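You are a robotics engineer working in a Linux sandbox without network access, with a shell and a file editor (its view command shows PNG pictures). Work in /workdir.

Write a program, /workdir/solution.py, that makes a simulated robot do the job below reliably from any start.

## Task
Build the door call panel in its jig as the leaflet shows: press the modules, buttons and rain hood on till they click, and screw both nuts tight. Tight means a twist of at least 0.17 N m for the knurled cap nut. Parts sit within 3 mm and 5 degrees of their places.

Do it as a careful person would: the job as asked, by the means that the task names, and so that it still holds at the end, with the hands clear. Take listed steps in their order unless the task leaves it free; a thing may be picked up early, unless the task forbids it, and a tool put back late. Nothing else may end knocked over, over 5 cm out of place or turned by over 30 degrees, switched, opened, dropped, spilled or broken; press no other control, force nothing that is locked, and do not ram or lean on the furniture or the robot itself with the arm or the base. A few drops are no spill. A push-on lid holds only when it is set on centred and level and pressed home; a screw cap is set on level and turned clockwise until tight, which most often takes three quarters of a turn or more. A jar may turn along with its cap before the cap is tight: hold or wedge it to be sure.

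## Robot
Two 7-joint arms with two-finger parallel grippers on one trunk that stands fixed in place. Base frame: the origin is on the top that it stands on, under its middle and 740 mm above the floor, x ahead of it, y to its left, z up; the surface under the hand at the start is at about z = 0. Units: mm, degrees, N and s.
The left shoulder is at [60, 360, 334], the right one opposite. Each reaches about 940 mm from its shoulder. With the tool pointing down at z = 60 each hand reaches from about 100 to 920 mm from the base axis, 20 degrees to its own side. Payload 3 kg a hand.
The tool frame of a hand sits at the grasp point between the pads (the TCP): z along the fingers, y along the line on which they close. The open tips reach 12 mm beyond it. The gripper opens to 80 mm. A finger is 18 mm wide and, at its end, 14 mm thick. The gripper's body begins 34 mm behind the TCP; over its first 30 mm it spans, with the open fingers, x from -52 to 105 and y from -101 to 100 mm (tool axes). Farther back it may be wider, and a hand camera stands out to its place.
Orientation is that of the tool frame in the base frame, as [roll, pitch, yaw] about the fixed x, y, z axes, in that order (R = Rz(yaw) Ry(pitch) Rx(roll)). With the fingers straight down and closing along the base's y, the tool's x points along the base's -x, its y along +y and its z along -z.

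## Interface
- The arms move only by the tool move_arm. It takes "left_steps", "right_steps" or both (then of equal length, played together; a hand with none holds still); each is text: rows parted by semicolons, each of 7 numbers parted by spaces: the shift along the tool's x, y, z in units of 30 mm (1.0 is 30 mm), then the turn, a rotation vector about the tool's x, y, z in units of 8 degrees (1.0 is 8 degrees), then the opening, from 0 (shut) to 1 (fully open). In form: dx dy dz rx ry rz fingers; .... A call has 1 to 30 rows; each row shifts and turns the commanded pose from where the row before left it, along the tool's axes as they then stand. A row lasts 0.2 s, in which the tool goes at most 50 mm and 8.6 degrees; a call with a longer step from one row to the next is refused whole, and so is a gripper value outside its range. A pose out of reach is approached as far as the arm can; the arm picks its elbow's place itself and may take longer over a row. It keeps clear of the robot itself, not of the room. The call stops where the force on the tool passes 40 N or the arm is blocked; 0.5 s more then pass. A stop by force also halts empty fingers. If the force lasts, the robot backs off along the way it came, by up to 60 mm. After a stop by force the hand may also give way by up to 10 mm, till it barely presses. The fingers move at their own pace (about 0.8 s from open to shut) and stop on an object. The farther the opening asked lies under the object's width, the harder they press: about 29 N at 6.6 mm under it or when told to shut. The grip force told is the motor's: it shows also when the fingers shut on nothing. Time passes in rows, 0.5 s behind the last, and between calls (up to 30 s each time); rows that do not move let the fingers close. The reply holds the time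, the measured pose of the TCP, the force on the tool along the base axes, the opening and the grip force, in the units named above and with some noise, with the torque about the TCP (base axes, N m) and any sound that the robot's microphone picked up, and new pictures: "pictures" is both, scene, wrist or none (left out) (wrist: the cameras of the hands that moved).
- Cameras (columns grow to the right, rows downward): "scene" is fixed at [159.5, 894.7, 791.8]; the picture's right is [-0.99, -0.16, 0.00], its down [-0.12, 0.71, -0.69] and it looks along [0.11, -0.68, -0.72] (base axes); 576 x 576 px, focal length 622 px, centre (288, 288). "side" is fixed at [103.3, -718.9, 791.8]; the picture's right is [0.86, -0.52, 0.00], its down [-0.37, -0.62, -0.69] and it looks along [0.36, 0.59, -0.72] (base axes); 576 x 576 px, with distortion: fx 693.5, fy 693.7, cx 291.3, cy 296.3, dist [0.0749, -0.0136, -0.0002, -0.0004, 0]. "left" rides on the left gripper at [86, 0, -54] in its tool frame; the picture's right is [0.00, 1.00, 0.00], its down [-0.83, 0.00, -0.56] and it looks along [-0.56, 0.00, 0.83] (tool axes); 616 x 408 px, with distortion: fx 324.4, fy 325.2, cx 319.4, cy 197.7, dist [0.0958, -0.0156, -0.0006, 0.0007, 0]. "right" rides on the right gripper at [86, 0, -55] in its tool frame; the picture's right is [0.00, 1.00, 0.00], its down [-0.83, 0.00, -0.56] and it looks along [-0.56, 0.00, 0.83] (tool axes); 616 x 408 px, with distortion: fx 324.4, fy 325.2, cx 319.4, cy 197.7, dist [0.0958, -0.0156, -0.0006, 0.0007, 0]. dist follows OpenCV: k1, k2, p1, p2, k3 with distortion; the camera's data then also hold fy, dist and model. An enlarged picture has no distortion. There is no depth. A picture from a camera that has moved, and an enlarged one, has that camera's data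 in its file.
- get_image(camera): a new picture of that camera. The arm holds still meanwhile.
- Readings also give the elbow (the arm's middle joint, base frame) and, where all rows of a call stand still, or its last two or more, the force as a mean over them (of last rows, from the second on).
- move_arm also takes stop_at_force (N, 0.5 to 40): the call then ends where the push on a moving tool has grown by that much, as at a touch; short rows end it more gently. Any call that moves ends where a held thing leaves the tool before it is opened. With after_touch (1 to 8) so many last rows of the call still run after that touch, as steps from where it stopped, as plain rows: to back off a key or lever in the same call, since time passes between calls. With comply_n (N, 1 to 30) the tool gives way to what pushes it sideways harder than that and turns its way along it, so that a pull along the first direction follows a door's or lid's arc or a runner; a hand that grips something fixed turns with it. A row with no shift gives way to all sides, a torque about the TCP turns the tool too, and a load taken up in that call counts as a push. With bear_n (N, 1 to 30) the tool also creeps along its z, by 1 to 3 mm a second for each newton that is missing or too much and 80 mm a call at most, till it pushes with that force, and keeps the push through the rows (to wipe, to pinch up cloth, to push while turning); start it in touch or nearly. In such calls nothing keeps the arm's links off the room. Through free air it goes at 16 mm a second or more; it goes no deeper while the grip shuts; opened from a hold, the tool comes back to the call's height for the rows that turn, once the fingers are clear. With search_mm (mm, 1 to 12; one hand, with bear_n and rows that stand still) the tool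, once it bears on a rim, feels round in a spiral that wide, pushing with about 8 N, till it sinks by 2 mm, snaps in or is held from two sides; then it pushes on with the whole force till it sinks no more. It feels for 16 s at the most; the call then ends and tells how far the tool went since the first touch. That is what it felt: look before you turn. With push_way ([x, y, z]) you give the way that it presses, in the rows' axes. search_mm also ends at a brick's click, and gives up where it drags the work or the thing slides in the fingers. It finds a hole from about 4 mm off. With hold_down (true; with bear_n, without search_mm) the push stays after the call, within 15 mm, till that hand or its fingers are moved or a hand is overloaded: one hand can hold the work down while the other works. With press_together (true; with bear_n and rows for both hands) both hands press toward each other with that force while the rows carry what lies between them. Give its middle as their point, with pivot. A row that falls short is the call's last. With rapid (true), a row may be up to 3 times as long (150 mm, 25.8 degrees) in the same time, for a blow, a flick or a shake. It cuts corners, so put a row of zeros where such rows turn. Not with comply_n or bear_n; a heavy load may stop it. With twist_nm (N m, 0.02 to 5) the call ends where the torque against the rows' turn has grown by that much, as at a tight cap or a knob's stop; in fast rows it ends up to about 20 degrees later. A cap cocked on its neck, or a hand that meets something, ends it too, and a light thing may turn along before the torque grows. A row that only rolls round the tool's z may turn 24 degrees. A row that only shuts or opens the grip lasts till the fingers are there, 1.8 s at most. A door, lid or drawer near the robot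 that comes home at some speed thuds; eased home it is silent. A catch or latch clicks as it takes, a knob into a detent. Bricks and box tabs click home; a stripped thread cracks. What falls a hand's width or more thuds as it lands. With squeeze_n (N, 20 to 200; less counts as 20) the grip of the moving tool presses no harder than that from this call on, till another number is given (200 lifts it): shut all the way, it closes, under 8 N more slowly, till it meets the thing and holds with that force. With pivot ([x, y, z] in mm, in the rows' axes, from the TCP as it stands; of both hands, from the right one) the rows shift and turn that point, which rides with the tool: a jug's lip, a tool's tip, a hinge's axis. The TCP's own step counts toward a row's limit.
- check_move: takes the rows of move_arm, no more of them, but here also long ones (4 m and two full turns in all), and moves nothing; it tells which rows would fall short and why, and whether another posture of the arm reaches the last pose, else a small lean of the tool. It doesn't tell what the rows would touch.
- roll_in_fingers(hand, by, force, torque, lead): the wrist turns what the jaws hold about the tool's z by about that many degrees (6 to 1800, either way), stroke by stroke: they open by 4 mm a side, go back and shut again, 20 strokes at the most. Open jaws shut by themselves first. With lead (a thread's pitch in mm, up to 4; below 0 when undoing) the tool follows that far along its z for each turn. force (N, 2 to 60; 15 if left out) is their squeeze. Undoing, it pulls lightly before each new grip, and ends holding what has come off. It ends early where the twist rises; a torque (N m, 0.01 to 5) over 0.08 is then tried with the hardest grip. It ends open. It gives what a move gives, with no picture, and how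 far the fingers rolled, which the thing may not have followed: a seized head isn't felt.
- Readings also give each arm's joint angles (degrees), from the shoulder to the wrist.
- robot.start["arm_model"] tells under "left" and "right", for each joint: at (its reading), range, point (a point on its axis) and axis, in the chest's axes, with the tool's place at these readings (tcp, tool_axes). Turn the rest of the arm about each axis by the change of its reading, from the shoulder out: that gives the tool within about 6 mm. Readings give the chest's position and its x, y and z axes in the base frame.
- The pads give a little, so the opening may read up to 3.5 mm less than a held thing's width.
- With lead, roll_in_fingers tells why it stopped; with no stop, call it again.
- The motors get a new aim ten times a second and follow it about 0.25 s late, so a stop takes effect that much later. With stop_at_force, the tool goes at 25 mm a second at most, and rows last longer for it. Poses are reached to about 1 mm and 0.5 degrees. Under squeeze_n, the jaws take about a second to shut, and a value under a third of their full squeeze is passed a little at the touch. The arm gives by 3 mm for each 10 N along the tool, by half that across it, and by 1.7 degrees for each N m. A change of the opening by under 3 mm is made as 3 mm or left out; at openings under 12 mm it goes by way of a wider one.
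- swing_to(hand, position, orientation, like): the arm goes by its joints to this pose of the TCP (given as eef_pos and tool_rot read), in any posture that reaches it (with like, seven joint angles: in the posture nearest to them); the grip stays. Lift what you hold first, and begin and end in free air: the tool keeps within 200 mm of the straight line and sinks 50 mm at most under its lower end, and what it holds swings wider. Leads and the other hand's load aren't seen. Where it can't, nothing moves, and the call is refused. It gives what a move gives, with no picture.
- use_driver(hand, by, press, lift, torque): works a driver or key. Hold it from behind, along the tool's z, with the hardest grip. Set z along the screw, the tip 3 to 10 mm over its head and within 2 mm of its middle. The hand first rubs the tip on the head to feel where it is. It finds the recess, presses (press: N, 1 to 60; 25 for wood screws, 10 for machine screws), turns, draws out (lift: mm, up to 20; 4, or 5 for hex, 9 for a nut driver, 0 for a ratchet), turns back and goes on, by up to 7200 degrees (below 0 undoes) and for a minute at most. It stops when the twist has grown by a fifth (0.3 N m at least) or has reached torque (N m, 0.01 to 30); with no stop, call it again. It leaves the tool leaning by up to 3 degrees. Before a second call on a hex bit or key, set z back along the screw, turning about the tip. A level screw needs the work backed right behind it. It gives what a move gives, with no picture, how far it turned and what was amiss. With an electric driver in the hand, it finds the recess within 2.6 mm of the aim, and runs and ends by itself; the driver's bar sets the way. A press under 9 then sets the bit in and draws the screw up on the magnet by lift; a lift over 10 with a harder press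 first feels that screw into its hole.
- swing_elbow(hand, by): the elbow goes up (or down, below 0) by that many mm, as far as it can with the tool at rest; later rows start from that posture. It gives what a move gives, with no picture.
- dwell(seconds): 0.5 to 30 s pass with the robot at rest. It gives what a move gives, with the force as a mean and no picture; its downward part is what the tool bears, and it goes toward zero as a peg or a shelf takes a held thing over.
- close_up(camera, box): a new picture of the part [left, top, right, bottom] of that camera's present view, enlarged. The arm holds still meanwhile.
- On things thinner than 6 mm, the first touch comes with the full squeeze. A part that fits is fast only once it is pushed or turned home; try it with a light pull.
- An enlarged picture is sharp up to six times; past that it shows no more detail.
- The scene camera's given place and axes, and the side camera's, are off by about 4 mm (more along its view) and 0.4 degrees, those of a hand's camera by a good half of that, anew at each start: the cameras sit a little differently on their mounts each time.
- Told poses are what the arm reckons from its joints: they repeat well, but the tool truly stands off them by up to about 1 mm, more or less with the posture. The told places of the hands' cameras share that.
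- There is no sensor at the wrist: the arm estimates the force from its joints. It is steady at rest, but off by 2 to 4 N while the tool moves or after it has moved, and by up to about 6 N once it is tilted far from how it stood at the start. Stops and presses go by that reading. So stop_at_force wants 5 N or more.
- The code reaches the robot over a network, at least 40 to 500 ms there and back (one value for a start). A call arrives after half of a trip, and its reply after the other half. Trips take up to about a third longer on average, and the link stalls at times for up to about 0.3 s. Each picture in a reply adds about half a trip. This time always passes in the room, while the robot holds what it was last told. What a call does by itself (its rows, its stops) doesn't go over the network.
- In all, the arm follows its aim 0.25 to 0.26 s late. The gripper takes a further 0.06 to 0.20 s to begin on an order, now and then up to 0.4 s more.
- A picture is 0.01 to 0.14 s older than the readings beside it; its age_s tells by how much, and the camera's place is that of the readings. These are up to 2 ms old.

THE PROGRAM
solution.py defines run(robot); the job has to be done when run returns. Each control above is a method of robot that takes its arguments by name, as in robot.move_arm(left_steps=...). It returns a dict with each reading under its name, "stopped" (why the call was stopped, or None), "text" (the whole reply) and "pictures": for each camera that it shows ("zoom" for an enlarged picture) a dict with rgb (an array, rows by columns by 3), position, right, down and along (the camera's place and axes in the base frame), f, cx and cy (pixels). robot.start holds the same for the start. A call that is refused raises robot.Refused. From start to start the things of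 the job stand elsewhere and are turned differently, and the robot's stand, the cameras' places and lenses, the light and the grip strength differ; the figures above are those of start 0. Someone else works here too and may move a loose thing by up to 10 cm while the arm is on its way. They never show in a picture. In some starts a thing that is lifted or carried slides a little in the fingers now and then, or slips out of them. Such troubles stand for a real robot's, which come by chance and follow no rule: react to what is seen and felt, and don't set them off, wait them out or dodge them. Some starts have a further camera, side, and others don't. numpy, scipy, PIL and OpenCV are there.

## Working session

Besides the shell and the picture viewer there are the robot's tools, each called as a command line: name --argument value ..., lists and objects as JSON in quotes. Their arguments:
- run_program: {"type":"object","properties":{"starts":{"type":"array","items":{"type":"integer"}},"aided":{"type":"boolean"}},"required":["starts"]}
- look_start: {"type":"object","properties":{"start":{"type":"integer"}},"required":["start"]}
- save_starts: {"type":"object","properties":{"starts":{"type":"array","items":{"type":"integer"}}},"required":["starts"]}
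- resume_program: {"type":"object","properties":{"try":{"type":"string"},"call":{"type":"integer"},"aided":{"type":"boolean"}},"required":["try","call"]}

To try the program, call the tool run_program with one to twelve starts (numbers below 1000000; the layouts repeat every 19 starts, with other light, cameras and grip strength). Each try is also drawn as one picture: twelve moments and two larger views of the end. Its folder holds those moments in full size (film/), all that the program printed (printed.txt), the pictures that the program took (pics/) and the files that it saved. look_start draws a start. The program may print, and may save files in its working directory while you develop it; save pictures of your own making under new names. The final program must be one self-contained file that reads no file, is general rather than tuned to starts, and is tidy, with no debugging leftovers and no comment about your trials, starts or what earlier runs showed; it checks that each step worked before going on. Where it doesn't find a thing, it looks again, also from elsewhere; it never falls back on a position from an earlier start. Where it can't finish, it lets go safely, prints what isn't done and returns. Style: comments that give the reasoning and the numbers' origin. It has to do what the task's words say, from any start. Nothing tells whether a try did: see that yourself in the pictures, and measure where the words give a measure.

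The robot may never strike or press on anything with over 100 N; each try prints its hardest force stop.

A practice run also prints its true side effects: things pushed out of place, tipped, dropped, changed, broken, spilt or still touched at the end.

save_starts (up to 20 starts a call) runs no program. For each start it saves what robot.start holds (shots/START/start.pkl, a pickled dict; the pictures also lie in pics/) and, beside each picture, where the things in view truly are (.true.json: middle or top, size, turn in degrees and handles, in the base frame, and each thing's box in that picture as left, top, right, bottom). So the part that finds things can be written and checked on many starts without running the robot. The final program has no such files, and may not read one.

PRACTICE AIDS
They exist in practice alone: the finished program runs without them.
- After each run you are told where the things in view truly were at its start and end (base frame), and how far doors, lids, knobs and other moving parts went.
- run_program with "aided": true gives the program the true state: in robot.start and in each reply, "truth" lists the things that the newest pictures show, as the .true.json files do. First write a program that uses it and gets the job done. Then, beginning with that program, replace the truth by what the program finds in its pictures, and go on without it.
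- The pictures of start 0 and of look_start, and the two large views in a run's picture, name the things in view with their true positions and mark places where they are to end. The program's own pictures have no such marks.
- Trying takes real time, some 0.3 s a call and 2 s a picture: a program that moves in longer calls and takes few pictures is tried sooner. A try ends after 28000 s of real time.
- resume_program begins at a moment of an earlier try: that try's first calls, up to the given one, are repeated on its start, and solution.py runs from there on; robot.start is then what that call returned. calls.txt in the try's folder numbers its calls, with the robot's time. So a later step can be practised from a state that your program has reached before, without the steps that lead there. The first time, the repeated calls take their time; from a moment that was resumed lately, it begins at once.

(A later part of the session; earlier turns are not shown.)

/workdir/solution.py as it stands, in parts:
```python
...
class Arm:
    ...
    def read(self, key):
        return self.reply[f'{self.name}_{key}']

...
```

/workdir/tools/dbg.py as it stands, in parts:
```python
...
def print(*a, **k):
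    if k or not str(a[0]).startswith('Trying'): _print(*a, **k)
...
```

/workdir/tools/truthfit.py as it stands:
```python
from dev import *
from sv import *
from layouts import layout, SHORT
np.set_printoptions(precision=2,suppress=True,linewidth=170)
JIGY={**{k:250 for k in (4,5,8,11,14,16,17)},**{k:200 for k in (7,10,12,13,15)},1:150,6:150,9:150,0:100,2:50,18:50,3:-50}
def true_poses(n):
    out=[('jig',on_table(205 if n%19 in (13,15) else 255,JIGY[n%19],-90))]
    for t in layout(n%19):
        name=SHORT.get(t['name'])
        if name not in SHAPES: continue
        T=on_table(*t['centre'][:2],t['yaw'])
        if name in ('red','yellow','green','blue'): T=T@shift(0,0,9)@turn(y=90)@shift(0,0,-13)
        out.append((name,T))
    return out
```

```bash
cd /workdir && cp -r src /tmp/src_054 && cp -r src src_054 && cat tools/dry.py | head -70; ls runs/054_start4094/*.pkl | grep -v state | tr '\n' ' ' | sed 's#runs/054_start4094/##g' | cut -c1-900; grep -ln "round0\|round%d\|_round" tools/*.py
```

```text
"""Dry run of planning and routes on a kinematic stand-in: dry.py N.. | dry.py RUN CALL"""
import sys,time,pickle
from truthfit import *
np.set_printoptions(precision=1, suppress=True, linewidth=200)
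class Fake:
    class Refused(Exception): pass
    def __init__(s,n):
        s.start=pickle.load(open('/workdir/shots/%d/start.pkl'%(n%19),'rb')); s.r={k:v for k,v in s.start.items() if k not in('pictures',)}; s.r['stopped']=None; s.r['text']=''; s.swings=0
    def put(s,a,q):
        T=a.chain.forward(q)[0][0]; n=a.name; s.r=dict(s.r)
        s.r[n+'_joint angles']=list(np.ravel(q)); s.r[n+'_eef_pos']=T[:3,3]; s.r[n+'_tool_rot']=Rotation.from_matrix(T[:3,:3]).as_euler('xyz',degrees=True); return s.r
    def swing_to(s,hand,position,orientation,like):
        s.swings+=1; a=s.arms[hand]; T=shift(*position); T[:3,:3]=Rotation.from_euler('xyz',orientation,degrees=True).as_matrix(); return s.put(a,a.chain.solve(T[None],np.array(like),free=True)[0])
    def check_move(s,**k): return {'text':''}
    def move_arm(s,**k):
        n='left' if 'left_steps' in k else 'right'; a=s.arms[n]; q=np.array(s.r[n+'_joint angles']); T=a.chain.forward(q)[0][0]
        for row in k[n+'_steps'].split(';'):
            v=np.array(row.split(),float); T=T@shift(*v[:3]*30)@turn(*v[3:6]*8); q,ok=a.chain.solve(T[None],q,free=True)
        s.put(a,q); s.r[n+'_opening']=max(v[6]*80,getattr(s,'width',0)); return s.r
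def make(n):
    r=Fake(n); job=Job(r); r.arms={a.name:a for a in job.arms}; room=job.room
    room.floor=45; room.wall=780-50*(n%19 in (13,15)); room.mat=np.array([[-45,-650],[room.wall-35,850]])
    for k,T in true_poses(n):
        t=room.leaflet if k=='leaflet' else next(t for t in room.things if t.kind==k and t.pose is None)
        t.pose=T
    job.jig.seated=True
    for a in job.arms: a.reply=r.put(a,PARKED); a.aim=a.pose
    for a in job.arms: a.reply=r.r
    return r,job
def restore(job,st):
    r=job.room
    for t,d in zip((*r.things,r.leaflet),st['things']): vars(t).update(d)
    vars(r).update(st['room'])
def lean(T): return round(math.copysign(math.degrees(math.acos(min(1,-T[2,2]))),T[2,0]))
def step(r,job,t,m):
    a=m.arm; r.width=0; a.grip(m.width+JAW_ROOM); stage='seat'
    try:
        if m.result is None: job.approach(a,m.target@m.grasp)
        stage='pick'; job.approach(a,t.pose@m.grasp); a.move(t.pose@m.grasp); r.width=m.width; a.grip(0)
        old=t.pose; a.load=Load(t,m.grasp,m.width); t.pose=None; a.rise(a.aim); stage='carry'
        job.approach(a,m.target@m.grasp); a.move(m.target@m.grasp); t.pose=m.target if m.result is None else m.result; a.let_go(); r.width=0
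        t.fitted=t.seated=m.result is None
    except Trouble as e:
        job.planner.failures.append(job.planner.at)
        if a.load: t.pose=old; a.let_go()
        return '%s: %s'%(stage,e)
def play(n,r,job):
    out=[]; t00=time.process_time()
    for t in job.parts:
        for k in range(6):
            if t.fitted: break
            m=job.planner.plan(t,job.seat(t))
            if m.arm is None: out.append('%s NOPLAN'%t.kind); break
            d='%s %s %.1f w%d l%d/%d%s'%(t.kind[:3],m.arm.name[0],m.cost,m.width,lean(t.pose@m.grasp),lean(m.target@m.grasp),'' if m.result is None else '>(%d,%d)'%tuple(m.result[:2,3]))
            e=step(r,job,t,m)
            if e or m.cost>(5 if m.result is None else 9): out.append(d+(' !!'+e if e else ''))
        if not t.fitted: t.pose=job.seat(t); t.fitted=t.seated=True; out.append(t.kind+' FAILED')
    print(n,'T%d'%(time.process_time()-t00),'sw%d'%r.swings,' | '.join(out),flush=True)
if __name__=='__main__':
    if '_' in sys.argv[1]:
        n=int(sys.argv[1].split('start')[1]); r,job=make(n); restore(job,pickle.load(open('/workdir/runs/%s/state_%04d.pkl'%(sys.argv[1],int(sys.argv[2])),'rb'))); play(n,r,job)
    else:
        for n in map(int,sys.argv[1:]): play(n,*make(n))
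v0045_id.pkl v0047_id.pkl v0049_id.pkl v0051_id.pkl v0053_id.pkl v0055_id.pkl v0057_id.pkl v0059_id.pkl v0061_id.pkl v0063_id.pkl v0065_id.pkl v0067_id.pkl v0073_id.pkl v0791_round0.pkl v0791_round1.pkl v0791_round2.pkl v0834_round0.pkl v0834_round1.pkl v0834_round2.pkl v0870_round0.pkl v0870_round1.pkl v0870_round2.pkl v0906_round0.pkl v0906_round1.pkl v0906_round2.pkl v0942_round0.pkl v0942_round1.pkl v0942_round2.pkl v0978_round0.pkl v0978_round1.pkl v0978_round2.pkl v1018_round0.pkl v1018_round1.pkl v1018_round2.pkl v1035_round0.pkl v1035_round1.pkl v1035_round2.pkl v1072_round0.pkl v1072_round1.pkl v1072_round2.pkl v1108_round0.pkl v1108_round1.pkl v1108_round2.pkl v1144_round0.pkl v1144_round1.pkl v1144_round2.pkl v1180_round0.pkl v1180_round1.pkl v1180_round2.pkl v1185_id.pkl v1225_round0.pkl v1225_round1.pkl v1225_round2.pkl v1230_id.pkl v1270_round0.pkl v1270_round1.pkl v1270_ro
tools/dbg.py
tools/vw.py
```

```bash
cd /workdir && python3 - <<'EOF'
import cv2, glob, os
fs = sorted(glob.glob('runs/054_start4094/pics/*_zoom.png'), key=lambda f:int(os.path.basename(f).split('_')[0]))
print([os.path.basename(f) for f in fs[-12:]])
f=[f for f in fs if 1934<=int(os.path.basename(f).split('_')[0])<=1937][0]
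print(f)
im=cv2.imread(f); print(im.shape)
cv2.imwrite('view/a.png', cv2.resize(im,None,fx=1.6,fy=1.6,interpolation=cv2.INTER_CUBIC))
EOF
```

```text
['2005_zoom.png', '2011_zoom.png', '2015_zoom.png', '2025_zoom.png', '2030_zoom.png', '2033_zoom.png', '2036_zoom.png', '2041_zoom.png', '2044_zoom.png', '2047_zoom.png', '2052_zoom.png', '2058_zoom.png']Traceback (most recent call last):
  File "<stdin>", line 4, in <module>
IndexError: list index out of range
```

```bash
cd /workdir; diff -rq src src_054; cat tools/mk2.sh; wc -l src/*; ls runs | tail -15
```

```text
#!/bin/sh
cd /workdir; cat src/[1-7]*.py "$@" > solution.py
    87 src/10_geometry.py
   315 src/20_shapes.py
    48 src/25_colour.py
   199 src/30_fit.py
   202 src/35_search.py
   129 src/50_chain.py
   150 src/55_room.py
   320 src/60_arm.py
   254 src/65_grasp.py
   192 src/68_finder.py
   384 src/70_job.py
  2280 total
051_start4083
052_start4083
053_start4076
054_start4085
054_start4086
054_start4087
054_start4091
054_start4094
054_start4095
054_start4097
054_start4098
054_start4099
054_start4100
054_start4102
054_start4103
```

```bash
cd /workdir; tools/mk2.sh; python3 -c "import ast;ast.parse(open('solution.py').read())"; cat src/10_geometry.py src/20_shapes.py
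```

```text
"""Build the door call panel in its jig.

Only the hands' cameras are used: they come close enough to place a part to half a millimetre.
Each thing is known as a few coloured solids. It is found by its paints, and then measured by
pulling its edges onto those of an enlarged picture: on the table, in the fingers and on its seat.

One arm works while the other stands back. A planner picks the arm and the grasp; where no single
grasp will do, as for the buttons that lie on their sides, the part is laid down on the way.
A push fit counts as done when its click is heard, a nut when its torque stops the hand, and any
other part when it is seen on its seat. Whatever goes otherwise raises Trouble: the part is then
put down or sought anew, and a fresh plan is made that avoids what failed.
"""

import collections
import contextlib
import functools
import itertools
import math
import re

import cv2
import numpy as np
from scipy import ndimage
from scipy.spatial import ConvexHull, cKDTree
from scipy.spatial.distance import cdist
from scipy.spatial.transform import Rotation


# ---------------------------------------------------------------------------------------------
# Poses: 4 x 4 matrices, in mm and degrees
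# ---------------------------------------------------------------------------------------------

def shift(x=0.0, y=0.0, z=0.0):
    T = np.eye(4)
    T[:3, 3] = x, y, z
    return T


def turn(x=0.0, y=0.0, z=0.0):
    """The turn by a rotation vector."""
    T = np.eye(4)
    T[:3, :3] = Rotation.from_rotvec([x, y, z], degrees=True).as_matrix()
    return T


def inverse(T):
    U = np.eye(4)
    U[:3, :3] = T[:3, :3].T
    U[:3, 3] = -T[:3, :3].T @ T[:3, 3]
    return U


def apply(T, points):
    return np.asarray(points, float) @ T[:3, :3].T + T[:3, 3]


def rotvec(T):
    return Rotation.from_matrix(T[:3, :3]).as_rotvec(degrees=True)


def nudge(T, step, centre=None):
    """T shifted by step[:3] and turned by step[3:] about a centre, both along the base axes."""
    centre = T[:3, 3] if centre is None else centre
    return shift(*(centre + step[:3])) @ turn(*step[3:]) @ shift(*-centre) @ T


def difference(A, B):
    """The nudge that takes pose A to pose B."""
    return np.r_[B[:3, 3] - A[:3, 3], rotvec(B @ inverse(A))]


def apart(A, B):
    """Distance and angle between two poses."""
    step = difference(A, B)
    return norm(step[:3]), norm(step[3:])


def norm(v):
    return float(np.linalg.norm(v))


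def heading(v):
    return math.degrees(math.atan2(v[1], v[0]))


def on_table(x, y, yaw):
    return shift(x, y, 0) @ turn(z=yaw)


# ---------------------------------------------------------------------------------------------
# Shapes of the things, measured in calibrated close-ups from several sides. x runs along the
# panel from its orange end, z = 0 is each thing's underside.
# ---------------------------------------------------------------------------------------------

# How each paint looks from above, once a picture is balanced so that the mat looks as given.
PAINTS = {
    'mat': (68, 102, 133), 'cream': (186, 179, 157), 'paper': (178, 173, 162),
    'white': (193, 190, 184), 'grey': (113, 113, 113), 'steel': (94, 100, 110),
    'black': (36, 36, 36), 'orange': (185, 95, 45), 'pcb': (25, 70, 38), 'brass': (150, 112, 22),
    'red': (160, 32, 32), 'yellow': (194, 155, 30), 'green': (35, 105, 52), 'blue': (30, 68, 142),
}


def rectangle(x0, x1, y0, y1, z):
    return [(x0, y0, z), (x1, y0, z), (x1, y1, z), (x0, y1, z)]


def circle(x, y, r, z, n=20):
    return [(x + r * math.cos(a), y + r * math.sin(a), z) for a in np.arange(n) * 2 * math.pi / n]


class Shape:
    """Coloured convex solids, and the lines that show on them as edges in a picture."""

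    def __init__(self):
        self.solids, self.lines, self.pinches = [], [], []
        self.symmetries = [np.eye(4)]

    def solid(self, colour, corners):
        self.solids.append((colour, np.array(corners, float)))

    def line(self, *points):
        self.lines += [np.array(pair, float) for pair in zip(points, points[1:])]

    def loop(self, points):
        self.line(*points, points[0])

    def box(self, colour, x0, x1, y0, y1, z0, z1, chamfer=0.0, edges='top sides'):
        """A box with its top edges chamfered; `edges` names those that show well."""
        (x0, x1), (y0, y1), c = sorted((x0, x1)), sorted((y0, y1)), chamfer
        foot, rim = rectangle(x0, x1, y0, y1, z0), rectangle(x0, x1, y0, y1, z1 - c)
        top = rectangle(x0 + c, x1 - c, y0 + c, y1 - c, z1)
        self.solid(colour, foot + rim + top)
        if 'top' in edges:
            self.loop(rim)
            if c:
                self.loop(top)
        if 'foot' in edges:
            self.loop(foot)
        if 'sides' in edges:
            for pair in zip(foot, rim):
                self.line(*pair)

    def peg(self, colour, x, y, r, z0, z1):
        self.solid(colour, circle(x, y, r, z0, 12) + circle(x, y, r, z1, 12))

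    def pinch(self, axis, x0, x1, y0, y1, z0, z1, offsets=(0,), cost=0.0):
        """A block that the jaws can close on along an axis, at its middle or so far beside it."""
        self.pinches.append((axis, np.array([[x0, y0, z0], [x1, y1, z1]]), offsets, cost))

    def finish(self, spacing):
        """Sample the lines and the faces, and keep each solid as its planes for ray casting."""
        points, tangents, owners = [], [], []
        for i, (a, b) in enumerate(self.lines):
            n = max(1, round(norm(b - a) / spacing))
            points += list(a + np.outer((np.arange(n) + 0.5) / n, b - a))
            tangents += [(b - a) / norm(b - a)] * n
            owners += [i] * n
        self.points, self.tangents, self.owners = map(np.array, (points, tangents, owners))
        hulls = [ConvexHull(corners) for _, corners in self.solids]
        self.planes = [np.unique(hull.equations.round(6), axis=0) for hull in hulls]
        self.corners = np.vstack([corners for _, corners in self.solids])
        self.bounds = np.column_stack([self.corners.min(0), self.corners.max(0)])[None]
        self.middle, self.size = self.bounds[0].mean(1), np.ptp(self.corners, axis=0)
        self.is_long = self.size[0] > 200

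        rng, rows = np.random.default_rng(0), []
        for (paint, corners), hull in zip(self.solids, hulls):
            faces = corners[hull.simplices]
            sides = faces[:, 1:] - faces[:, :1]
            areas = np.linalg.norm(np.cross(sides[:, 0], sides[:, 1]), axis=1) / 2
            i = np.searchsorted(areas.cumsum(), np.arange(0, hull.area - 1e-6, 3 * spacing ** 2))
            spots = (rng.dirichlet([1, 1, 1], len(i))[..., None] * faces[i]).sum(1)
            rows.append(np.c_[spots, hull.equations[i, :3], [list(PAINTS).index(paint)] * len(i)])
        rows = rng.permutation(np.vstack(rows))      # so that any first few are a fair sample
        for planes in self.planes:
            outside = rows[:, :3] + 0.2 * rows[:, 3:6]
            rows = rows[(outside @ planes[:, :3].T + planes[:, 3]).max(1) > 0]
        self.skin, self.normals, self.paints = rows[:, :3], rows[:, 3:6], rows[:, 6].astype(int)
        self.bulk = np.vstack([self.skin, self.corners, self.points])
        return self

    def rests(self):
        """The ways to lie on the table, upright first, each with the middle over the origin."""
        rests = []
        for R in (np.eye(4), turn(y=90), turn(y=-90), turn(x=90), turn(x=-90), turn(x=180)):
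            if not any(np.allclose((R @ S)[2], T[2] * [1, 1, 1, 0])
                       for S in self.symmetries for T in rests):
                x, y, _ = apply(R, self.middle)
                rests.append(shift(-x, -y, -apply(R, self.corners)[:, 2].min()) @ R)
        return [T for T in rests if T[2, 3] < 100]      # a long part does not stand on its end

    def hides(self, eye, points):
        """Which points a solid covers, seen from the eye (both in the shape's own frame)."""
        hidden = np.zeros(len(points), bool)
        for planes in self.planes:
            # The solids are shrunk a little, so that none hides its own edges.
            height = planes[:, :3] @ eye + planes[:, 3] + 0.08
            rate = (points - eye) @ planes[:, :3].T
            t = -height / np.where(np.abs(rate) < 1e-9, 1e-9, rate)
            enter = np.where(rate < -1e-9, t, 0).max(1)
            hidden |= enter < np.where(rate >= -1e-9, t, 1).min(1).clip(max=1)
        return hidden


def joined(items):
    """One shape for the edges of several (shape, pose) that move together."""
    s = Shape()
    s.points = np.vstack([apply(T, shape.points) for shape, T in items])
    s.tangents = np.vstack([shape.tangents @ T[:3, :3].T for shape, T in items])
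    s.planes = [planes @ inverse(T) for shape, T in items for planes in shape.planes]
    s.middle = s.points.mean(0)
    return s


# Per module: its place along the panel, its length, its colour, and the length of its header.
MODULES = {
    'camera': (-98.5, 30, 'black', 12),
    'speaker': (-60.5, 36, 'grey', 16),
    'red': (-8.5, 18, 'red', 20),
    'yellow': (13.5, 18, 'yellow', 20),
    'green': (35.5, 18, 'green', 20),
    'blue': (57.5, 18, 'blue', 20),
    'reader': (92.5, 40, 'white', 22),
}
STUD_X = 129.5
BLOCK_X = -29.5


def jig_shape():
    s = Shape()
    s.box('cream', -170, 170, -42, 42, 0, 10, 1.6, edges='')
    for a in (-1, 1):
        s.line((-168, 42 * a, 8.4), (168, 42 * a, 8.4))
        s.line((170 * a, -40, 8.4), (170 * a, 40, 8.4))
        profile = [(0, 10), (0, 15), (3, 18), (8, 18), (8, 10)]     # a stop, with its lead-in
        ends = [[((142.8 + d) * a, y, z) for d, z in profile] for y in (-18, 18)]
        s.solid('cream' if a > 0 else 'orange', ends[0] + ends[1])
        s.loop([ends[0][2], ends[0][3], ends[1][3], ends[1][2]])
        if a < 0:
            s.loop(rectangle(-142.8, -150.8, -18, 18, 10))
            s.line(ends[0][1], ends[1][1])
        for b in (-1, 1):
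            ends = [[(x * a, (24.8 + d) * b, z) for d, z in profile] for x in (80, 115.2)]
            s.solid('cream', ends[0] + ends[1])
            s.line(ends[0][2], ends[0][3], ends[1][3], ends[1][2])
            s.line(ends[0][1], ends[1][1])
            s.loop(circle(160 * a, 32 * b, 4.4, 10.5, 8))
    s.loop(circle(84.5, 0, 3.8, 13.5, 12))
    return s.finish(2.0)


def backplate_shape():
    s = Shape()
    s.box('grey', -142, 142, -24, 24, 0, 4, edges='foot')
    for a in (-1, 1):
        s.box('grey' if a > 0 else 'orange', 121 * a, 142 * a, -24, 24, 4, 16, edges='top')
        profile = [(0, 4), (0, 14.8), (1.2, 16), (3, 16), (3, 4)]     # a wall, with its lead-in
        s.solid('grey', [(x, (21 + d) * a, z) for d, z in profile for x in (-121, 121)])
        s.solid('grey', [((118 + d) * a, y, z) for d, z in profile for y in (-21, 21)])
        s.box('grey', -118, 118, 17 * a, 21 * a, 4, 10, edges='')
        for y, z in ((24, 16), (17, 10), (17, 4)):
            s.line((-118, y * a, z), (118, y * a, z))
        s.peg('grey', STUD_X * a, 0, 3, 16, 43)
        s.loop(circle(STUD_X * a, 0, 2, 43, 8))
    s.loop(rectangle(-119.2, 119.2, -22.2, 22.2, 16))
    s.loop(rectangle(-118, 118, -21, 21, 14.8))
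    s.loop(circle(84.5, 0, 6, 4))
    s.line((BLOCK_X - 3, 21, 15), (BLOCK_X - 3, 17.7, 15), (BLOCK_X + 3, 17.7, 15),
           (BLOCK_X + 3, 21, 15))
    s.pinch('y', -142, 142, -24, 24, 0, 16, (0, -20, 20, -40, 40, -60, 60))
    return s.finish(2.0)


def board_shape():
    s = Shape()
    s.box('pcb', -117.5, 117.5, -20.5, 20.5, 0, 1.6, edges='')
    for z in (0, 1.6):
        s.line((BLOCK_X + 4, 17, z), (BLOCK_X + 4, 20.5, z), (117.5, 20.5, z), (117.5, -20.5, z),
               (-117.5, -20.5, z), (-117.5, 20.5, z), (BLOCK_X - 4, 20.5, z), (BLOCK_X - 4, 17, z))
    s.box('orange', BLOCK_X - 6, BLOCK_X + 6, -14, 14, 1.6, 16.6, edges='top foot sides')
    for x, _, colour, length in MODULES.values():
        s.box(colour, x - 3.5, x + 3.5, -length / 2, length / 2, 1.6, 7.1, 1.5, 'top foot')
    s.pinch('y', BLOCK_X - 6, BLOCK_X + 6, -14, 14, 1.6, 16.6)
    s.pinch('x', BLOCK_X - 6, BLOCK_X + 6, -14, 14, 1.6, 16.6, cost=1.0)
    return s.finish(2.0)


def fascia_shape():
    s = Shape()
    bars = [-118]
    for x, length, _, _ in MODULES.values():
        window = [x - length / 2 - 0.75, x + length / 2 + 0.75]
        s.loop(rectangle(*window, -15.75, 15.75, 19.5))
        bars += window
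    for x0, x1 in zip(bars[::2], bars[1::2] + [118]):
        s.box('steel', x0, x1, -15.75, 15.75, 17, 19.5, edges='')
    for a in (-1, 1):
        s.box('steel', -142, 142, 21.5 * a, 24 * a, 0, 17, edges='')
        s.box('steel', -118, 118, 15.75 * a, 24 * a, 17, 19.5, edges='')
        s.box('steel', 118 * a, 142 * a, -24, 24, 0, 19.5, edges='top')
        s.line((-118, 24 * a, 19.5), (118, 24 * a, 19.5))
        s.line((-142, 24 * a, 17), (142, 24 * a, 17))
        s.loop(circle(STUD_X * a, 0, 3.6, 19.5, 16))
    s.pinch('y', -142, 142, -24, 24, 0, 19.5, (0, -20, 20, -40, 40, -60, 60))
    return s.finish(2.0)


def module_shape(name):
    _, length, colour, _ = MODULES[name]
    s, a = Shape(), length / 2
    s.symmetries.append(turn(z=180))
    s.box('black', -a, a, -15, 15, 0, 6, edges='top foot sides')
    s.box('pcb', -a, a, -15, 15, 6, 7.6, edges='top')
    s.box(colour, -a, a, -15, 15, 7.6, 25, 1.5)
    if name == 'camera':
        for r in (9, 11.5):
            s.loop(circle(0, 0, r, 25.5, 24))
    elif name == 'speaker':
        for i in range(-3, 4):
            half = 10.5 - abs(i)
            s.loop(rectangle(4.2 * i - 0.9, 4.2 * i + 0.9, -half, half, 25))
    elif name == 'reader':
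        for r in (3, 4, 6.5, 7.5, 10.2, 11.2):
            s.loop(circle(0, 0, r, 25, 24))
    else:
        s.loop(circle(0, 0, 6.2, 25.3))
        for b in (-1, 1):
            s.loop(rectangle(-5.5, 5.5, 9.5 * b, 11.3 * b, 25))
        s.loop(rectangle(-4.8, 4.8, -11.3, 11.3, 0))
    s.pinch('y', -a, a, -15, 15, 0, 23.5, (0, -a / 3, a / 3))
    s.pinch('x', -a, a, -15, 15, 0, 23.5, (0, -7, 7, -13, 13), cost=0.3)
    s.pinch('z', -a, a, -14, 14, 0, 25, (0, -5, 5), cost=0.6)
    return s.finish(1.2)


def nut_shape():
    s = Shape()
    s.symmetries = [turn(z=a) for a in range(0, 360, 30)]
    s.solid('brass', circle(0, 0, 11.5, 0) + circle(0, 0, 11.5, 11.5) + circle(0, 0, 10, 13))
    for r, z in ((4.1, 0), (10.9, 0), (11.6, 0), (11.6, 11.5), (10, 13)):
        s.loop(circle(0, 0, r, z, 30))
    s.pinch('y', -5, 5, -11.3, 11.3, 0, 12, (0, -4, 4))
    return s.finish(1.2)


def hood_shape():
    s = Shape()
    s.box('black', -27.5, -24.5, -27.5, 27.5, 0, 33, edges='')
    for z in (0, 33):
        s.line((-24.5, -24.5, z), (-24.5, 24.5, z))
        s.line((-27.5, -27.5, z), (-27.5, 27.5, z))
    for a in (-1, 1):
        profile = [(-27.5, 0), (27.5, 0), (27.5, 18), (2.5, 33), (-27.5, 33)]
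        s.solid('black', [(x, y * a, z) for x, z in profile for y in (24.5, 27.5)])
        s.loop([(x, 27.5 * a, z) for x, z in profile])
        s.line(*[(max(x, -24.5), 24.5 * a, z) for x, z in profile])
        s.box('black', -24.5, 25.5, 20.5 * a, 24.5 * a, 9, 12, edges='')
        for z in (9, 12):
            s.line((-24.5, 20.5 * a, z), (25.5, 20.5 * a, z), (25.5, 24.5 * a, z))
        for z in (0, 18):
            s.line((27.5, 24.5 * a, z), (27.5, 27.5 * a, z))
        s.pinch('y', -20, 6, 26 * a - 1.5, 26 * a + 1.5, 12, 33, (0, -7, 7), cost=2.5)
    s.pinch('y', -27.5, 14, -27.5, 27.5, 0, 33, (0, -10, 10))
    s.pinch('x', -27.5, -24.5, -20, 20, 12, 33, (0, -8, 8), cost=2.0)
    return s.finish(1.5)


def leaflet_shape():
    """A sheet that leans back at 60 degrees on its base plate; it faces -y."""
    s = Shape()
    ends = [[(x, 56.5, 265), (x, -96.5, 1), (x, 96.5, 1)] for x in (-210, 210)]
    s.solid('paper', ends[0] + ends[1])
    s.line(*ends[0])
    s.line(*ends[1])
    s.line(ends[0][1], ends[1][1])
    return s.finish(6.0)


def fingers_shape(gap):
    """The two fingers in the tool frame, with the straight edges of their black pads."""
    s = Shape()
    for side in (-1, 1):
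        def at(x, y, z):
            return x, side * (gap / 2 + y), z
        s.solid('black', [at(x, y, z) for x in (-7.6, 9) for y in (0, 14.3) for z in (-6, 9.5)])
        s.solid('white', [at(x, y, z) for x in (-10, 10) for y, z in (
            (8.5, -6.1), (16, -6.1), (16, -34), (27, -34))])
        s.line(at(9, 9.45, 8), at(9, 9.45, -4.5))
        s.line(at(9, 14.3, 8), at(9, 14.3, -4.5))
        s.line(at(9, 1.5, 9.5), at(9, 13.5, 9.5))
        s.line(at(-7.6, 1.5, -6), at(-7.6, 7, -6))
        s.line(at(-5, 8, -6), at(7, 8, -6))
    return s.finish(1.0)


SHAPES = {'jig': jig_shape(), 'backplate': backplate_shape(), 'board': board_shape(),
          'fascia': fascia_shape(), 'nut': nut_shape(), 'hood': hood_shape(),
          'leaflet': leaflet_shape(),
          **{name: module_shape(name) for name in MODULES}}
```

```bash
cd /workdir; cat src/65_grasp.py src/68_finder.py
```

```text
# ---------------------------------------------------------------------------------------------
# Choosing the arm, the grasp, and a spot for a change of grip. Costs add up; 1 is a mild drawback.
# ---------------------------------------------------------------------------------------------

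MOST_LEAN = 45      # beyond it the gripper's body meets the table

Grasps = collections.namedtuple('Grasps', 'poses widths costs ways')
# The part is let go at the target and comes to rest at the result, which is None for its seat.
Move = collections.namedtuple('Move', 'cost arm grasp width target result')
NO_MOVE = Move(np.inf, *[None] * 5)


@functools.lru_cache(maxsize=None)
def grasps(shape):
    """Every way to pinch a shape, as poses of the tool in its frame; `ways` numbers their turns."""
    # A pad is 18 mm square and ends at the fingertip.
    pad = np.array([(x, 0, z) for x in np.linspace(-8, 8, 9) for z in np.linspace(-5, 11, 9)])
    rows, flips = [], (np.eye(4), turn(z=180))
    turns = shape.symmetries[:(len(shape.symmetries) + 1) // 2]     # the flips give the other half
    for way, (S, (axis, box, offsets, cost), lean) in enumerate(
            itertools.product(turns, shape.pinches, range(0, 360, 15))):
        onto_axis = turn(x=90 * (axis == 'z'), z=90 * (axis == 'x'))
        frame = S @ shift(*box.mean(0)) @ onto_axis
        half = np.abs((box[1] - box[0]) @ onto_axis[:3, :3]) / 2
        R = turn(y=lean) @ DOWN
        back = -R[:3, 2]
        for offset in offsets:
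            # The fingers come along a ray through this point, and reach so deep past the surface.
            point = offset * np.eye(3)[np.abs(R[:3, 0]).argmax()]
            surface = ((half - np.sign(back) * point) / (np.abs(back) + 1e-9)).min()
            for depth in range(4, 20, 2):
                T = shift(*(point + back * (surface + TIP - depth))) @ R
                share = (np.abs(apply(T, pad)) <= half).all(1).mean()     # of the pad, that bears
                if share > 0.15:
                    total = cost + 4 * (1 - share) ** 2 + 2 * abs(offset) / shape.size[:2].max()
                    rows += [(frame @ T @ F, 2 * half[1], total, 2 * way + i)
                             for i, F in enumerate(flips)]
    return Grasps(*map(np.array, zip(*rows)))


def hood_press(yaw, lean, gap):
    """The best (cost, pose) with the tips 8 mm over the hood's side walls, to push straight down.

    The hood clicks only under a push through its middle, and its walls slope down to the front.
    So a hand that turns or leans is shifted and rolled till its tips meet them at once and at
    opposite points.
    """
    x = np.arange(-27.5, 28)
    walls = np.array([np.c_[x, 0 * x + y, np.minimum(33, 34.5 - 0.6 * x)] for y in (-26, 26)])
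    shifts = np.mgrid[-10:11:2, -10:11:2, 0:1].reshape(3, -1).T
    found = []
    for roll in range(-15, 16):
        T = turn(z=yaw) @ turn(x=roll) @ turn(y=lean) @ DOWN @ shift(z=-TIP)
        # The heights of the hand at which each point of a wall lies in the planes of a tip's faces.
        points = apply(inverse(T), walls - shifts[:, None, None])
        heights = (points[..., None] - hand_boxes(gap)[:2, None]) / (T[2, :3, None] + 1e-9)
        enter, leave = heights.max(-1).min(-1), heights.min(-1).max(-1)
        enter[enter < leave] = -99
        first = enter.max(2)
        touching = enter > first[..., None] - 0.3
        middle = (touching @ x / touching.sum(2)).mean(1)
        # A wall should meet its 14 mm thick finger in the middle, or the finger slips off.
        across = np.abs((points[..., 1] * touching).sum(2) / touching.sum(2))
        costs = np.ptp(first, axis=1) + np.abs(middle) / 2.5 + 9 * (first.min(1) < 0)
        costs += (np.abs(across - gap / 2 - 7).max(1) / 6) ** 2
        i = costs.argmin()
        found.append((costs[i], shift(*shifts[i, :2], first[i].max() + 8) @ T))
    return min(found, key=lambda entry: entry[0])


@functools.lru_cache(maxsize=None)
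def hood_presses():
    """As grasps, for a hood on its seat: an arm's base may leave no room for a square approach."""
    rows = []
    for yaw, lean in itertools.product(range(-48, 49, 12), range(-30, 31, 15)):
        gap = 52 / math.cos(math.radians(yaw)) - 14     # between the walls' middles, less a finger
        cost, T = hood_press(yaw, lean, gap)
        cost += (abs(yaw) + abs(lean)) / 15
        for flip in (0, 180):
            rows.append((T @ turn(z=flip), gap - JAW_ROOM, cost, len(rows)))
    return Grasps(*map(np.array, zip(*rows)))


def holds(thing):
    return hood_presses() if thing.kind == 'hood' and thing.seated else grasps(thing.shape)


def lean_costs(tools, most):
    """The fingers should point about straight down."""
    lean = np.degrees(np.arccos(-tools[:, 2, 2].clip(-1, 1)))
    return np.where(lean > most + 3, np.inf, (lean / most) ** 2)


def screwed(stud, angle):
    """A clockwise turn about a stud's axis."""
    return stud @ turn(z=-angle) @ inverse(stud)


class Planner:
    def __init__(self, room, arms):
        self.room, self.arms = room, arms
        self.failures = []      # (arm, tool pose) where something went wrong
        self.at = None          # the same for where the work is going on
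        self.obstacles, self.rated, self.effort = None, {}, 0       # kept while one plan is made

    def room_costs(self, thing, pose, wanted, picking):
        """What the wanted grasps cost on a thing at a pose, if the hand has under 5 mm of room."""
        G = holds(thing)
        costs = self.rated.setdefault((pose.tobytes(), picking), np.full(len(wanted), np.nan))
        wanted = wanted & np.isnan(costs)
        obstacles = self.obstacles
        if picking:
            obstacles = np.vstack([obstacles, spheres(apply(pose, thing.shape.bulk), 0)])
        for width in np.unique(G.widths[wanted]):
            index = np.flatnonzero(wanted & (G.widths == width))
            boxes = hand_boxes(width + JAW_ROOM) if picking else hand_boxes(width, JAW_ROOM)
            # The gripper's body is known less well than its fingers.
            gaps = np.minimum(*[self.room.box_gaps(part, pose @ G.poses[index], obstacles, 0, 5)
                                for part in (boxes[:6], boxes[6:] + (-3, 3))])
            costs[index] = np.where(gaps < 0.8, np.inf, (5 - gaps) ** 2 / 6)
        return np.nan_to_num(costs, nan=np.inf, posinf=np.inf)

    def reach_costs(self, arm, tools, stud=None):
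        """posture_costs, worked out once only for each pose."""
        known = self.rated.setdefault((arm, stud is None), {})
        keys = [T.tobytes() for T in tools.round(2) + 0.0]
        fresh = {key: T for key, T in zip(keys, tools) if key not in known}
        if fresh:
            known.update(zip(fresh, self.posture_costs(arm, np.array([*fresh.values()]), stud)))
        return np.array([known[key] for key in keys])

    def posture_costs(self, arm, tools, stud):
        """What the postures cost. A nut needs a good first turn on its stud before it is let go."""
        q, costs = arm.postures(tools, HOVER)
        free = np.isfinite(costs)
        for angle in () if stud is None else (30, 60, 90, 120):
            further, cost = arm.postures(screwed(stud, angle) @ tools)
            free &= np.isfinite(cost) & (np.abs(further - q).max(1) < angle + 40)
            costs += np.where(free, cost / 6, 180 / angle)
        failed = np.zeros(len(tools))
        for other, T in filter(None, self.failures):
            off = inverse(T) @ tools
            alike = np.trace(off, axis1=1, axis2=2) > 3.9       # turned by under 18 degrees
            near = np.linalg.norm(off[:, :3, 3], axis=1) < 30
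            failed += (other is arm) * near * np.where(alike, 1, 0.3)
        return costs + failed ** 2

    def moves(self, thing, pose, ends, most_lean, stud=None):
        """The ways for one arm to take a thing from a pose to some (target, result), best first."""
        G, targets = holds(thing), np.array([target for target, _ in ends])
        leans = np.array([lean_costs(T @ G.poses, most_lean) for T in targets])
        picks = G.costs + lean_costs(pose @ G.poses, MOST_LEAN)
        picks[np.isinf(leans).all(0)] = np.inf
        picks += self.room_costs(thing, pose, np.isfinite(picks), True)
        rows = []
        for t, T in enumerate(targets):
            costs = picks + leans[t]
            costs += self.room_costs(thing, T, np.isfinite(costs), False)
            for way in np.unique(G.ways[np.isfinite(costs)]):
                g = np.where(G.ways == way, costs, np.inf).argmin()
                rows.append((costs[g], g, t))
        if not rows:
            return []
        costs, g, t = map(np.array, zip(*rows))
        found, (unique, spread) = [], np.unique(g, return_inverse=True)
        for arm in self.arms:
            totals = costs + self.reach_costs(arm, pose @ G.poses[unique])[spread]
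            index = np.flatnonzero(np.isfinite(totals))
            if not len(index):
                continue
            totals[index] += self.reach_costs(arm, targets[t[index]] @ G.poses[g[index]], stud)
            found += [Move(totals[i], arm, G.poses[g[i]], G.widths[g[i]], *ends[t[i]])
                      for i in np.flatnonzero(np.isfinite(totals))]
        return sorted(found, key=lambda move: move.cost)

    def to_seat(self, thing, pose, seat):
        """The best move right onto the seat; it has to push there, so the hand leans less."""
        targets = [pose] if thing.seated else [seat @ S for S in thing.shape.symmetries]
        stud = seat if thing.kind == 'nut' else None
        moves = self.moves(thing, pose, [(T, None) for T in targets], 30, stud)
        return moves[0] if moves else NO_MOVE

    def spots(self, pose, seat):
        """Free spots on the mat, apart from each other, the handiest first."""
        cells = GROUND[::4, ::4].reshape(-1, 3)
        cells = cells[self.room.on_mat(cells, 120)]
        obstacles = np.vstack([self.obstacles, self.arms[0].body()])
        obstacles = obstacles[obstacles[:, 2] < 200]
        free = cKDTree(obstacles[obstacles[:, 3] == 0, :2]).query(cells[:, :2])[0]
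        for x, y, _, radius in obstacles[obstacles[:, 3] > 0]:
            free = np.minimum(free, np.hypot(*(cells[:, :2] - (x, y)).T) - radius)

        def stretch(arm, points):
            """With the tool down an arm reaches from 300 to 790 mm round its base."""
            way = np.linalg.norm((points - arm.chain.shoulder)[..., :2], axis=-1)
            return np.square(np.maximum(np.abs(way - 540) - 100, 0) / 100)

        costs = np.maximum(90 - free, 0) / 20 + np.linalg.norm(cells - pose[:3, 3], axis=1) / 300
        costs += np.maximum(200 - cells[:, 0], 0) / 100     # between the bases, room is short
        for end in (pose[:3, 3], seat[:3, 3]):
            costs += np.min([stretch(arm, cells) + stretch(arm, end) for arm in self.arms], axis=0)
        costs[free < 40] = np.inf
        while np.isfinite(costs).any():
            spot = cells[costs.argmin()]
            yield spot
            costs[np.linalg.norm(cells - spot, axis=1) < 70] = np.inf

    def to_table(self, thing, pose, spot, rest):
        """The best moves that lay a thing down at a spot, one for each way that it may face.

        A small part that has to be turned over may be set down 15 degrees short, on one edge; it
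        tips back only from 35 degrees on, so it falls into place as the fingers open.
        """
        shape, ends = thing.shape, []
        level = np.array([on_table(*spot[:2], yaw) @ rest for yaw in range(0, 360, 30)])
        gaps = self.room.box_gaps(shape.bounds, level, self.obstacles, -99, 15)
        tilts = [np.eye(4)]
        if abs(pose[2, :3] @ rest[2, :3]) < 0.5 and not shape.is_long:
            tilts.append(turn(*(15 * np.cross(pose[2, :3], rest[2, :3]))))
        for result, tilt in itertools.product(level[gaps >= 15], tilts):
            edge = shape.corners[apply(result @ tilt, shape.corners)[:, 2].argmin()]
            edge = edge + (shape.middle - edge) * np.abs(rotvec(tilt)) / 15
            ends.append((result @ shift(*edge) @ tilt @ shift(*-edge), result))
        best = {}
        for move in self.moves(thing, pose, ends, MOST_LEAN) if ends else []:
            best.setdefault(move.result.tobytes(), move)
        return list(best.values())

    def plan(self, thing, seat, straight=True):
        self.obstacles, self.rated, self.effort = self.room.obstacles([thing]), {}, 0
        return self.best_move(thing, thing.pose, seat, 0 if thing.seated else 3, 20, straight)

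    def best_move(self, thing, pose, seat, stops, spots, straight=True):
        """The next move that brings a part nearer to its seat, at the cost of all that remain.

        On its way the part may be laid down so many times, for each at one of so many spots: to
        get it out of a tight place, to pass it to the other arm, or to turn it a quarter over.
        """
        best = self.to_seat(thing, pose, seat) if straight else NO_MOVE
        for rest in thing.shape.rests:
            onward = round(1 - rest[2, 2])      # the quarter turns that are left to do from there
            if onward >= stops or rest[2, 2] < pose[2, 2] - 0.8:
                continue
            for spot in itertools.islice(self.spots(pose, seat), spots):
                # A move costs about 3 and a stop 2. The longer the search, the less it asks for.
                if best.cost < 5 * (onward + 1) + 0.7 * self.effort or self.effort > 100:
                    break
                self.effort += 1
                for move in self.to_table(thing, pose, spot, rest)[:2]:
                    cost = move.cost + 2 + self.best_move(thing, move.result, seat, onward, 5).cost
                    best = move._replace(cost=cost) if cost < best.cost else best
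        return best


# ---------------------------------------------------------------------------------------------
# Finding the things
# ---------------------------------------------------------------------------------------------

# A right match mostly scores over 0.6, and a wrong one under 0.4. Between these two bounds, a
# match counts only till a better one is found.
SEEN, SURE = 0.42, 0.55


class Finder:
    def __init__(self, room, arms):
        self.room, self.arms = room, arms

    def overlook(self, x, y, z):
        """Bring a camera to a point, looking about straight down; gives its arm."""
        # The picture's long side should run along the table's depth, and each arm keep to its side.
        yaws = np.arange(0, 360, 30)
        turns = np.array([turn(z=yaw) @ turn(y=26) @ DOWN for yaw in yaws])
        options = []
        for arm, side in zip(self.arms, (1, -1)):
            tools = np.array([shift(*([x, y, z] - (T @ arm.camera)[:3, 3])) @ T for T in turns])
            postures, costs = arm.postures(tools)
            costs += 2 + side * (2 * np.sin(np.radians(yaws)) - (y - 50) / 100)
            costs[self.room.travel_gap(tools, arm.gap, None) < 15] = np.inf
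            options += zip(costs, [arm] * len(yaws), postures, tools)
        for cost, arm, q, tool in sorted(options, key=lambda option: option[0])[:4]:
            if np.isfinite(cost):
                with contextlib.suppress(Trouble):
                    arm.travel(q, tool)
                    arm.grip(80)
                    return arm
        raise Trouble('no camera can be brought there')

    def whole_view(self, arm):
        """A picture of all that the hand sees; the first one also calibrates its camera."""
        if arm.mat is None:
            view = arm.look()
            camera, support = fit_mount(view)
            if support > 0.6:
                arm.camera, arm.mat = camera, view.mat
        return arm.look()

    def missing(self, is_long):
        return [t for t in self.room.things if t.score < SURE and t.shape.is_long == is_long]

    def find_long(self, views):
        for thing in self.missing(True):
            for view in views:
                cells = on_ground(view, self.room.unexplained(view, thing))
                spots = GROUND[::2, ::2][ndimage.binary_dilation(cells, iterations=2)[::2, ::2]]
                for score, _, pose in identify(view, {thing.kind: 0}, spots, 10)[:1]:
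                    if score > max(thing.score, SEEN):
                        thing.put(pose, score)

    def patches(self, view):
        """Corners of the ground round each unexplained patch that could be a small part or two."""
        count, labels = cv2.connectedComponents(cv2.morphologyEx(
            self.room.unexplained(view, *self.missing(False)), cv2.MORPH_CLOSE, np.ones((5, 5))))
        found = []
        for label in range(1, count):
            uv = np.argwhere(labels == label)[:, ::-1]
            places = view.ground(uv, 10)
            low, high = places.min(0), places.max(0)
            area = len(uv) * (norm(low - view.eye) / view.f) ** 2
            # A nut covers 400 square mm, the hood up to 4000.
            if area > 150 and norm(high - low) < 170 and view.inside(uv, 3).all():
                found.append((low, high))
        return sorted(found, key=lambda corners: norm(sum(corners) / 2 - view.eye))

    def find_small(self, arm, view):
        tried = []
        while self.missing(False):
            fresh = [(low, high) for low, high in self.patches(view)
                     if all(norm(low - a) + norm(high - b) > 15 for a, b in tried)]
            if not fresh:
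                return
            tried.append(fresh[0])
            low, high = fresh[0]
            middle, (dx, dy, _) = (low + high) / 2, np.maximum((high - low) / 2 - 15, 15)
            zoom = arm.look(middle + np.outer((-1, 1), [dx + 30, dy + 30, 0]))
            spots = middle[:2] + np.mgrid[-dx:dx + 1:5, -dy:dy + 1:5].reshape(2, -1).T
            # Of two nuts, the less sure one is sought. A part that was surely seen elsewhere has to
            # match much better here; upside down, the buttons all look alike.
            loose = {t.kind: t for t in sorted(self.room.things, key=lambda t: -t.score)
                     if not t.seated and not t.shape.is_long}
            kinds = {kind: 0.1 * (thing.score >= SURE) for kind, thing in loose.items()}
            for score, kind, pose in identify(zoom, kinds, spots, 5):
                if score > max(loose[kind].score, SEEN):
                    loose[kind].put(pose, score)
                    break

    def scan(self, x, y, z):
        """Look down from a point: forget the loose things that are gone, and find missing ones."""
        arm = self.overlook(x, y, z)
        view = self.whole_view(arm)
        for thing in self.room.things:
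            if thing.pose is not None and not thing.seated:
                # Out of sight a thing scores 0.3, so it is kept; the bare mat scores next to 0.
                if paint_scores(view, paint_template(*thing.item), thing.pose[None]) < 0.22:
                    thing.lose()
        self.find_long([view])
        self.find_small(arm, view)

    def survey(self, dx=0, dy=0):
        """Chart the whole table from four points, 520 mm up; each sees 600 mm of its width."""
        points = [(350 + dx, y + dy, 520) for y in (590, 220, -450, -110)]
        views = [self.whole_view(self.overlook(*point)) for point in points]
        bare = self.room.chart_mat(views)
        self.find_long(views)
        for point in points[::-1]:
            if self.missing(False) or self.missing(True):
                self.scan(*point)
        self.room.chart_clutter(views, bare)

    def views_round(self, thing, point, height, corners=None):
        """Pictures from three sides of a point, in which what was to be expected counts less."""
        x, y, _ = point.clip((260, -600, 0), (480, 700, 0))     # between the bases and the leaflet
        views = []
        for dx, dy in ((90, 0), (-40, -100), (-40, 100)):
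            with contextlib.suppress(Trouble):
                view = self.overlook(x + dx, y + dy, height).look(corners)
                view.paints = view.paints * (1 - 0.6 * self.room.expected(view, thing)[..., None])
                views.append(view)
        if len(views) < 2:
            raise Trouble('no camera can be brought there')
        return views

    def rummage(self, thing, point):
        """Look round a point for a thing that may lie on others, or lean against them."""
        shape, views = thing.shape, self.views_round(thing, point, 500)
        cells = np.mgrid[-220:221:5, -220:221:5, 5:66:10].reshape(3, -1).T + point * (1, 1, 0)
        cells = cells[self.room.on_mat(cells)]
        # Where its paints show unexpectedly in all pictures, something like it is.
        likeness = np.zeros(len(cells))
        for view in views:
            uv = (view.project(cells) + 1.5).clip(0, np.array(view.rgb.shape[1::-1])).astype(int)
            maps = view.open_paints[..., np.unique(shape.paints)].max(2)
            likeness += cv2.blur(maps, (7, 7))[uv[:, 1], uv[:, 0]]
        cells, tried = cells[np.argsort(-likeness)[:3000]], []
        guesses = [guess for rest in shape.rests
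                   for guess in tumble_search(views, shape, rest, 50, cells, 15)]
        for _, guess in sorted(guesses, key=lambda entry: -entry[0]):
            middle = apply(guess, shape.middle)
            if len(tried) < 3 and all(norm(middle - other) > 40 for other in tried):
                tried.append(middle)
                if self.inspect(thing, guess) >= SURE:
                    return

    def inspect(self, thing, guess):
        """Settle from close by how a thing lies, if it is about where it is guessed to be."""
        shape, middle = thing.shape, apply(guess, thing.shape.middle)
        corners = apply(guess, box_corners(shape.bounds + (-20, 20)))
        views = self.views_round(thing, middle, 470 if shape.is_long else 330, corners)
        # By paint alone a narrow face fits within a wide one, so the edges tell the leans apart.
        rows, template = [], paint_template(shape)
        for rest, lean in itertools.product(shape.rests, (5, 20, 50)):
            for _, guess in tumble_search(views, shape, rest, lean, middle[None], 3):
                pose, support = settle(shape, guess, views, *aslant(shape, guess, 2.5))
                paint = np.mean([paint_scores(view, template, pose[None]) for view in views])
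                count = sum(len(view.visible(shape, pose)) for view in views)
                rows.append((pose, paint, support, count))
        poses, paints, supports, counts = map(np.array, zip(*rows))
        # A face that shows few edges finds them all more easily.
        scores = paints ** 0.5 * (0.2 + supports * (counts / max(counts.max(), 1)) ** 0.2)
        if scores.max() > max(thing.score, SEEN):
            thing.put(poses[scores.argmax()], scores.max(), aslant=True)
        return scores.max()

    def seek(self, thing):
        """Look for a thing round where it was last, then all over the table, then on the panel."""
        looks = [functools.partial(self.survey, *offset) for offset in ((-80, 90), (70, -90))]
        if thing.last_seen is not None:
            x, y, _ = thing.last_seen.clip((230, -600, 0), (480, 700, 0))
            near = [functools.partial(self.scan, *at, 450) for at in ((x, y), (x + 60, y + 90))]
            # Where the quick look has misled before, the thorough one comes first.
            near.insert(0 if thing.searches % 3 == 2 else 2,
                        functools.partial(self.rummage, thing, thing.last_seen))
            looks = near + looks
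        jig = self.room.things[0]
        if jig.seated:
            looks.append(functools.partial(self.rummage, thing, jig.middle))
        thing.searches += 1
        for look in looks:
            with contextlib.suppress(Trouble):
                look()
                if SEEN < thing.score < SURE and not thing.aslant:
                    self.inspect(thing, thing.pose)
            if thing.score >= SURE:
                break
        return thing.pose is not None
```

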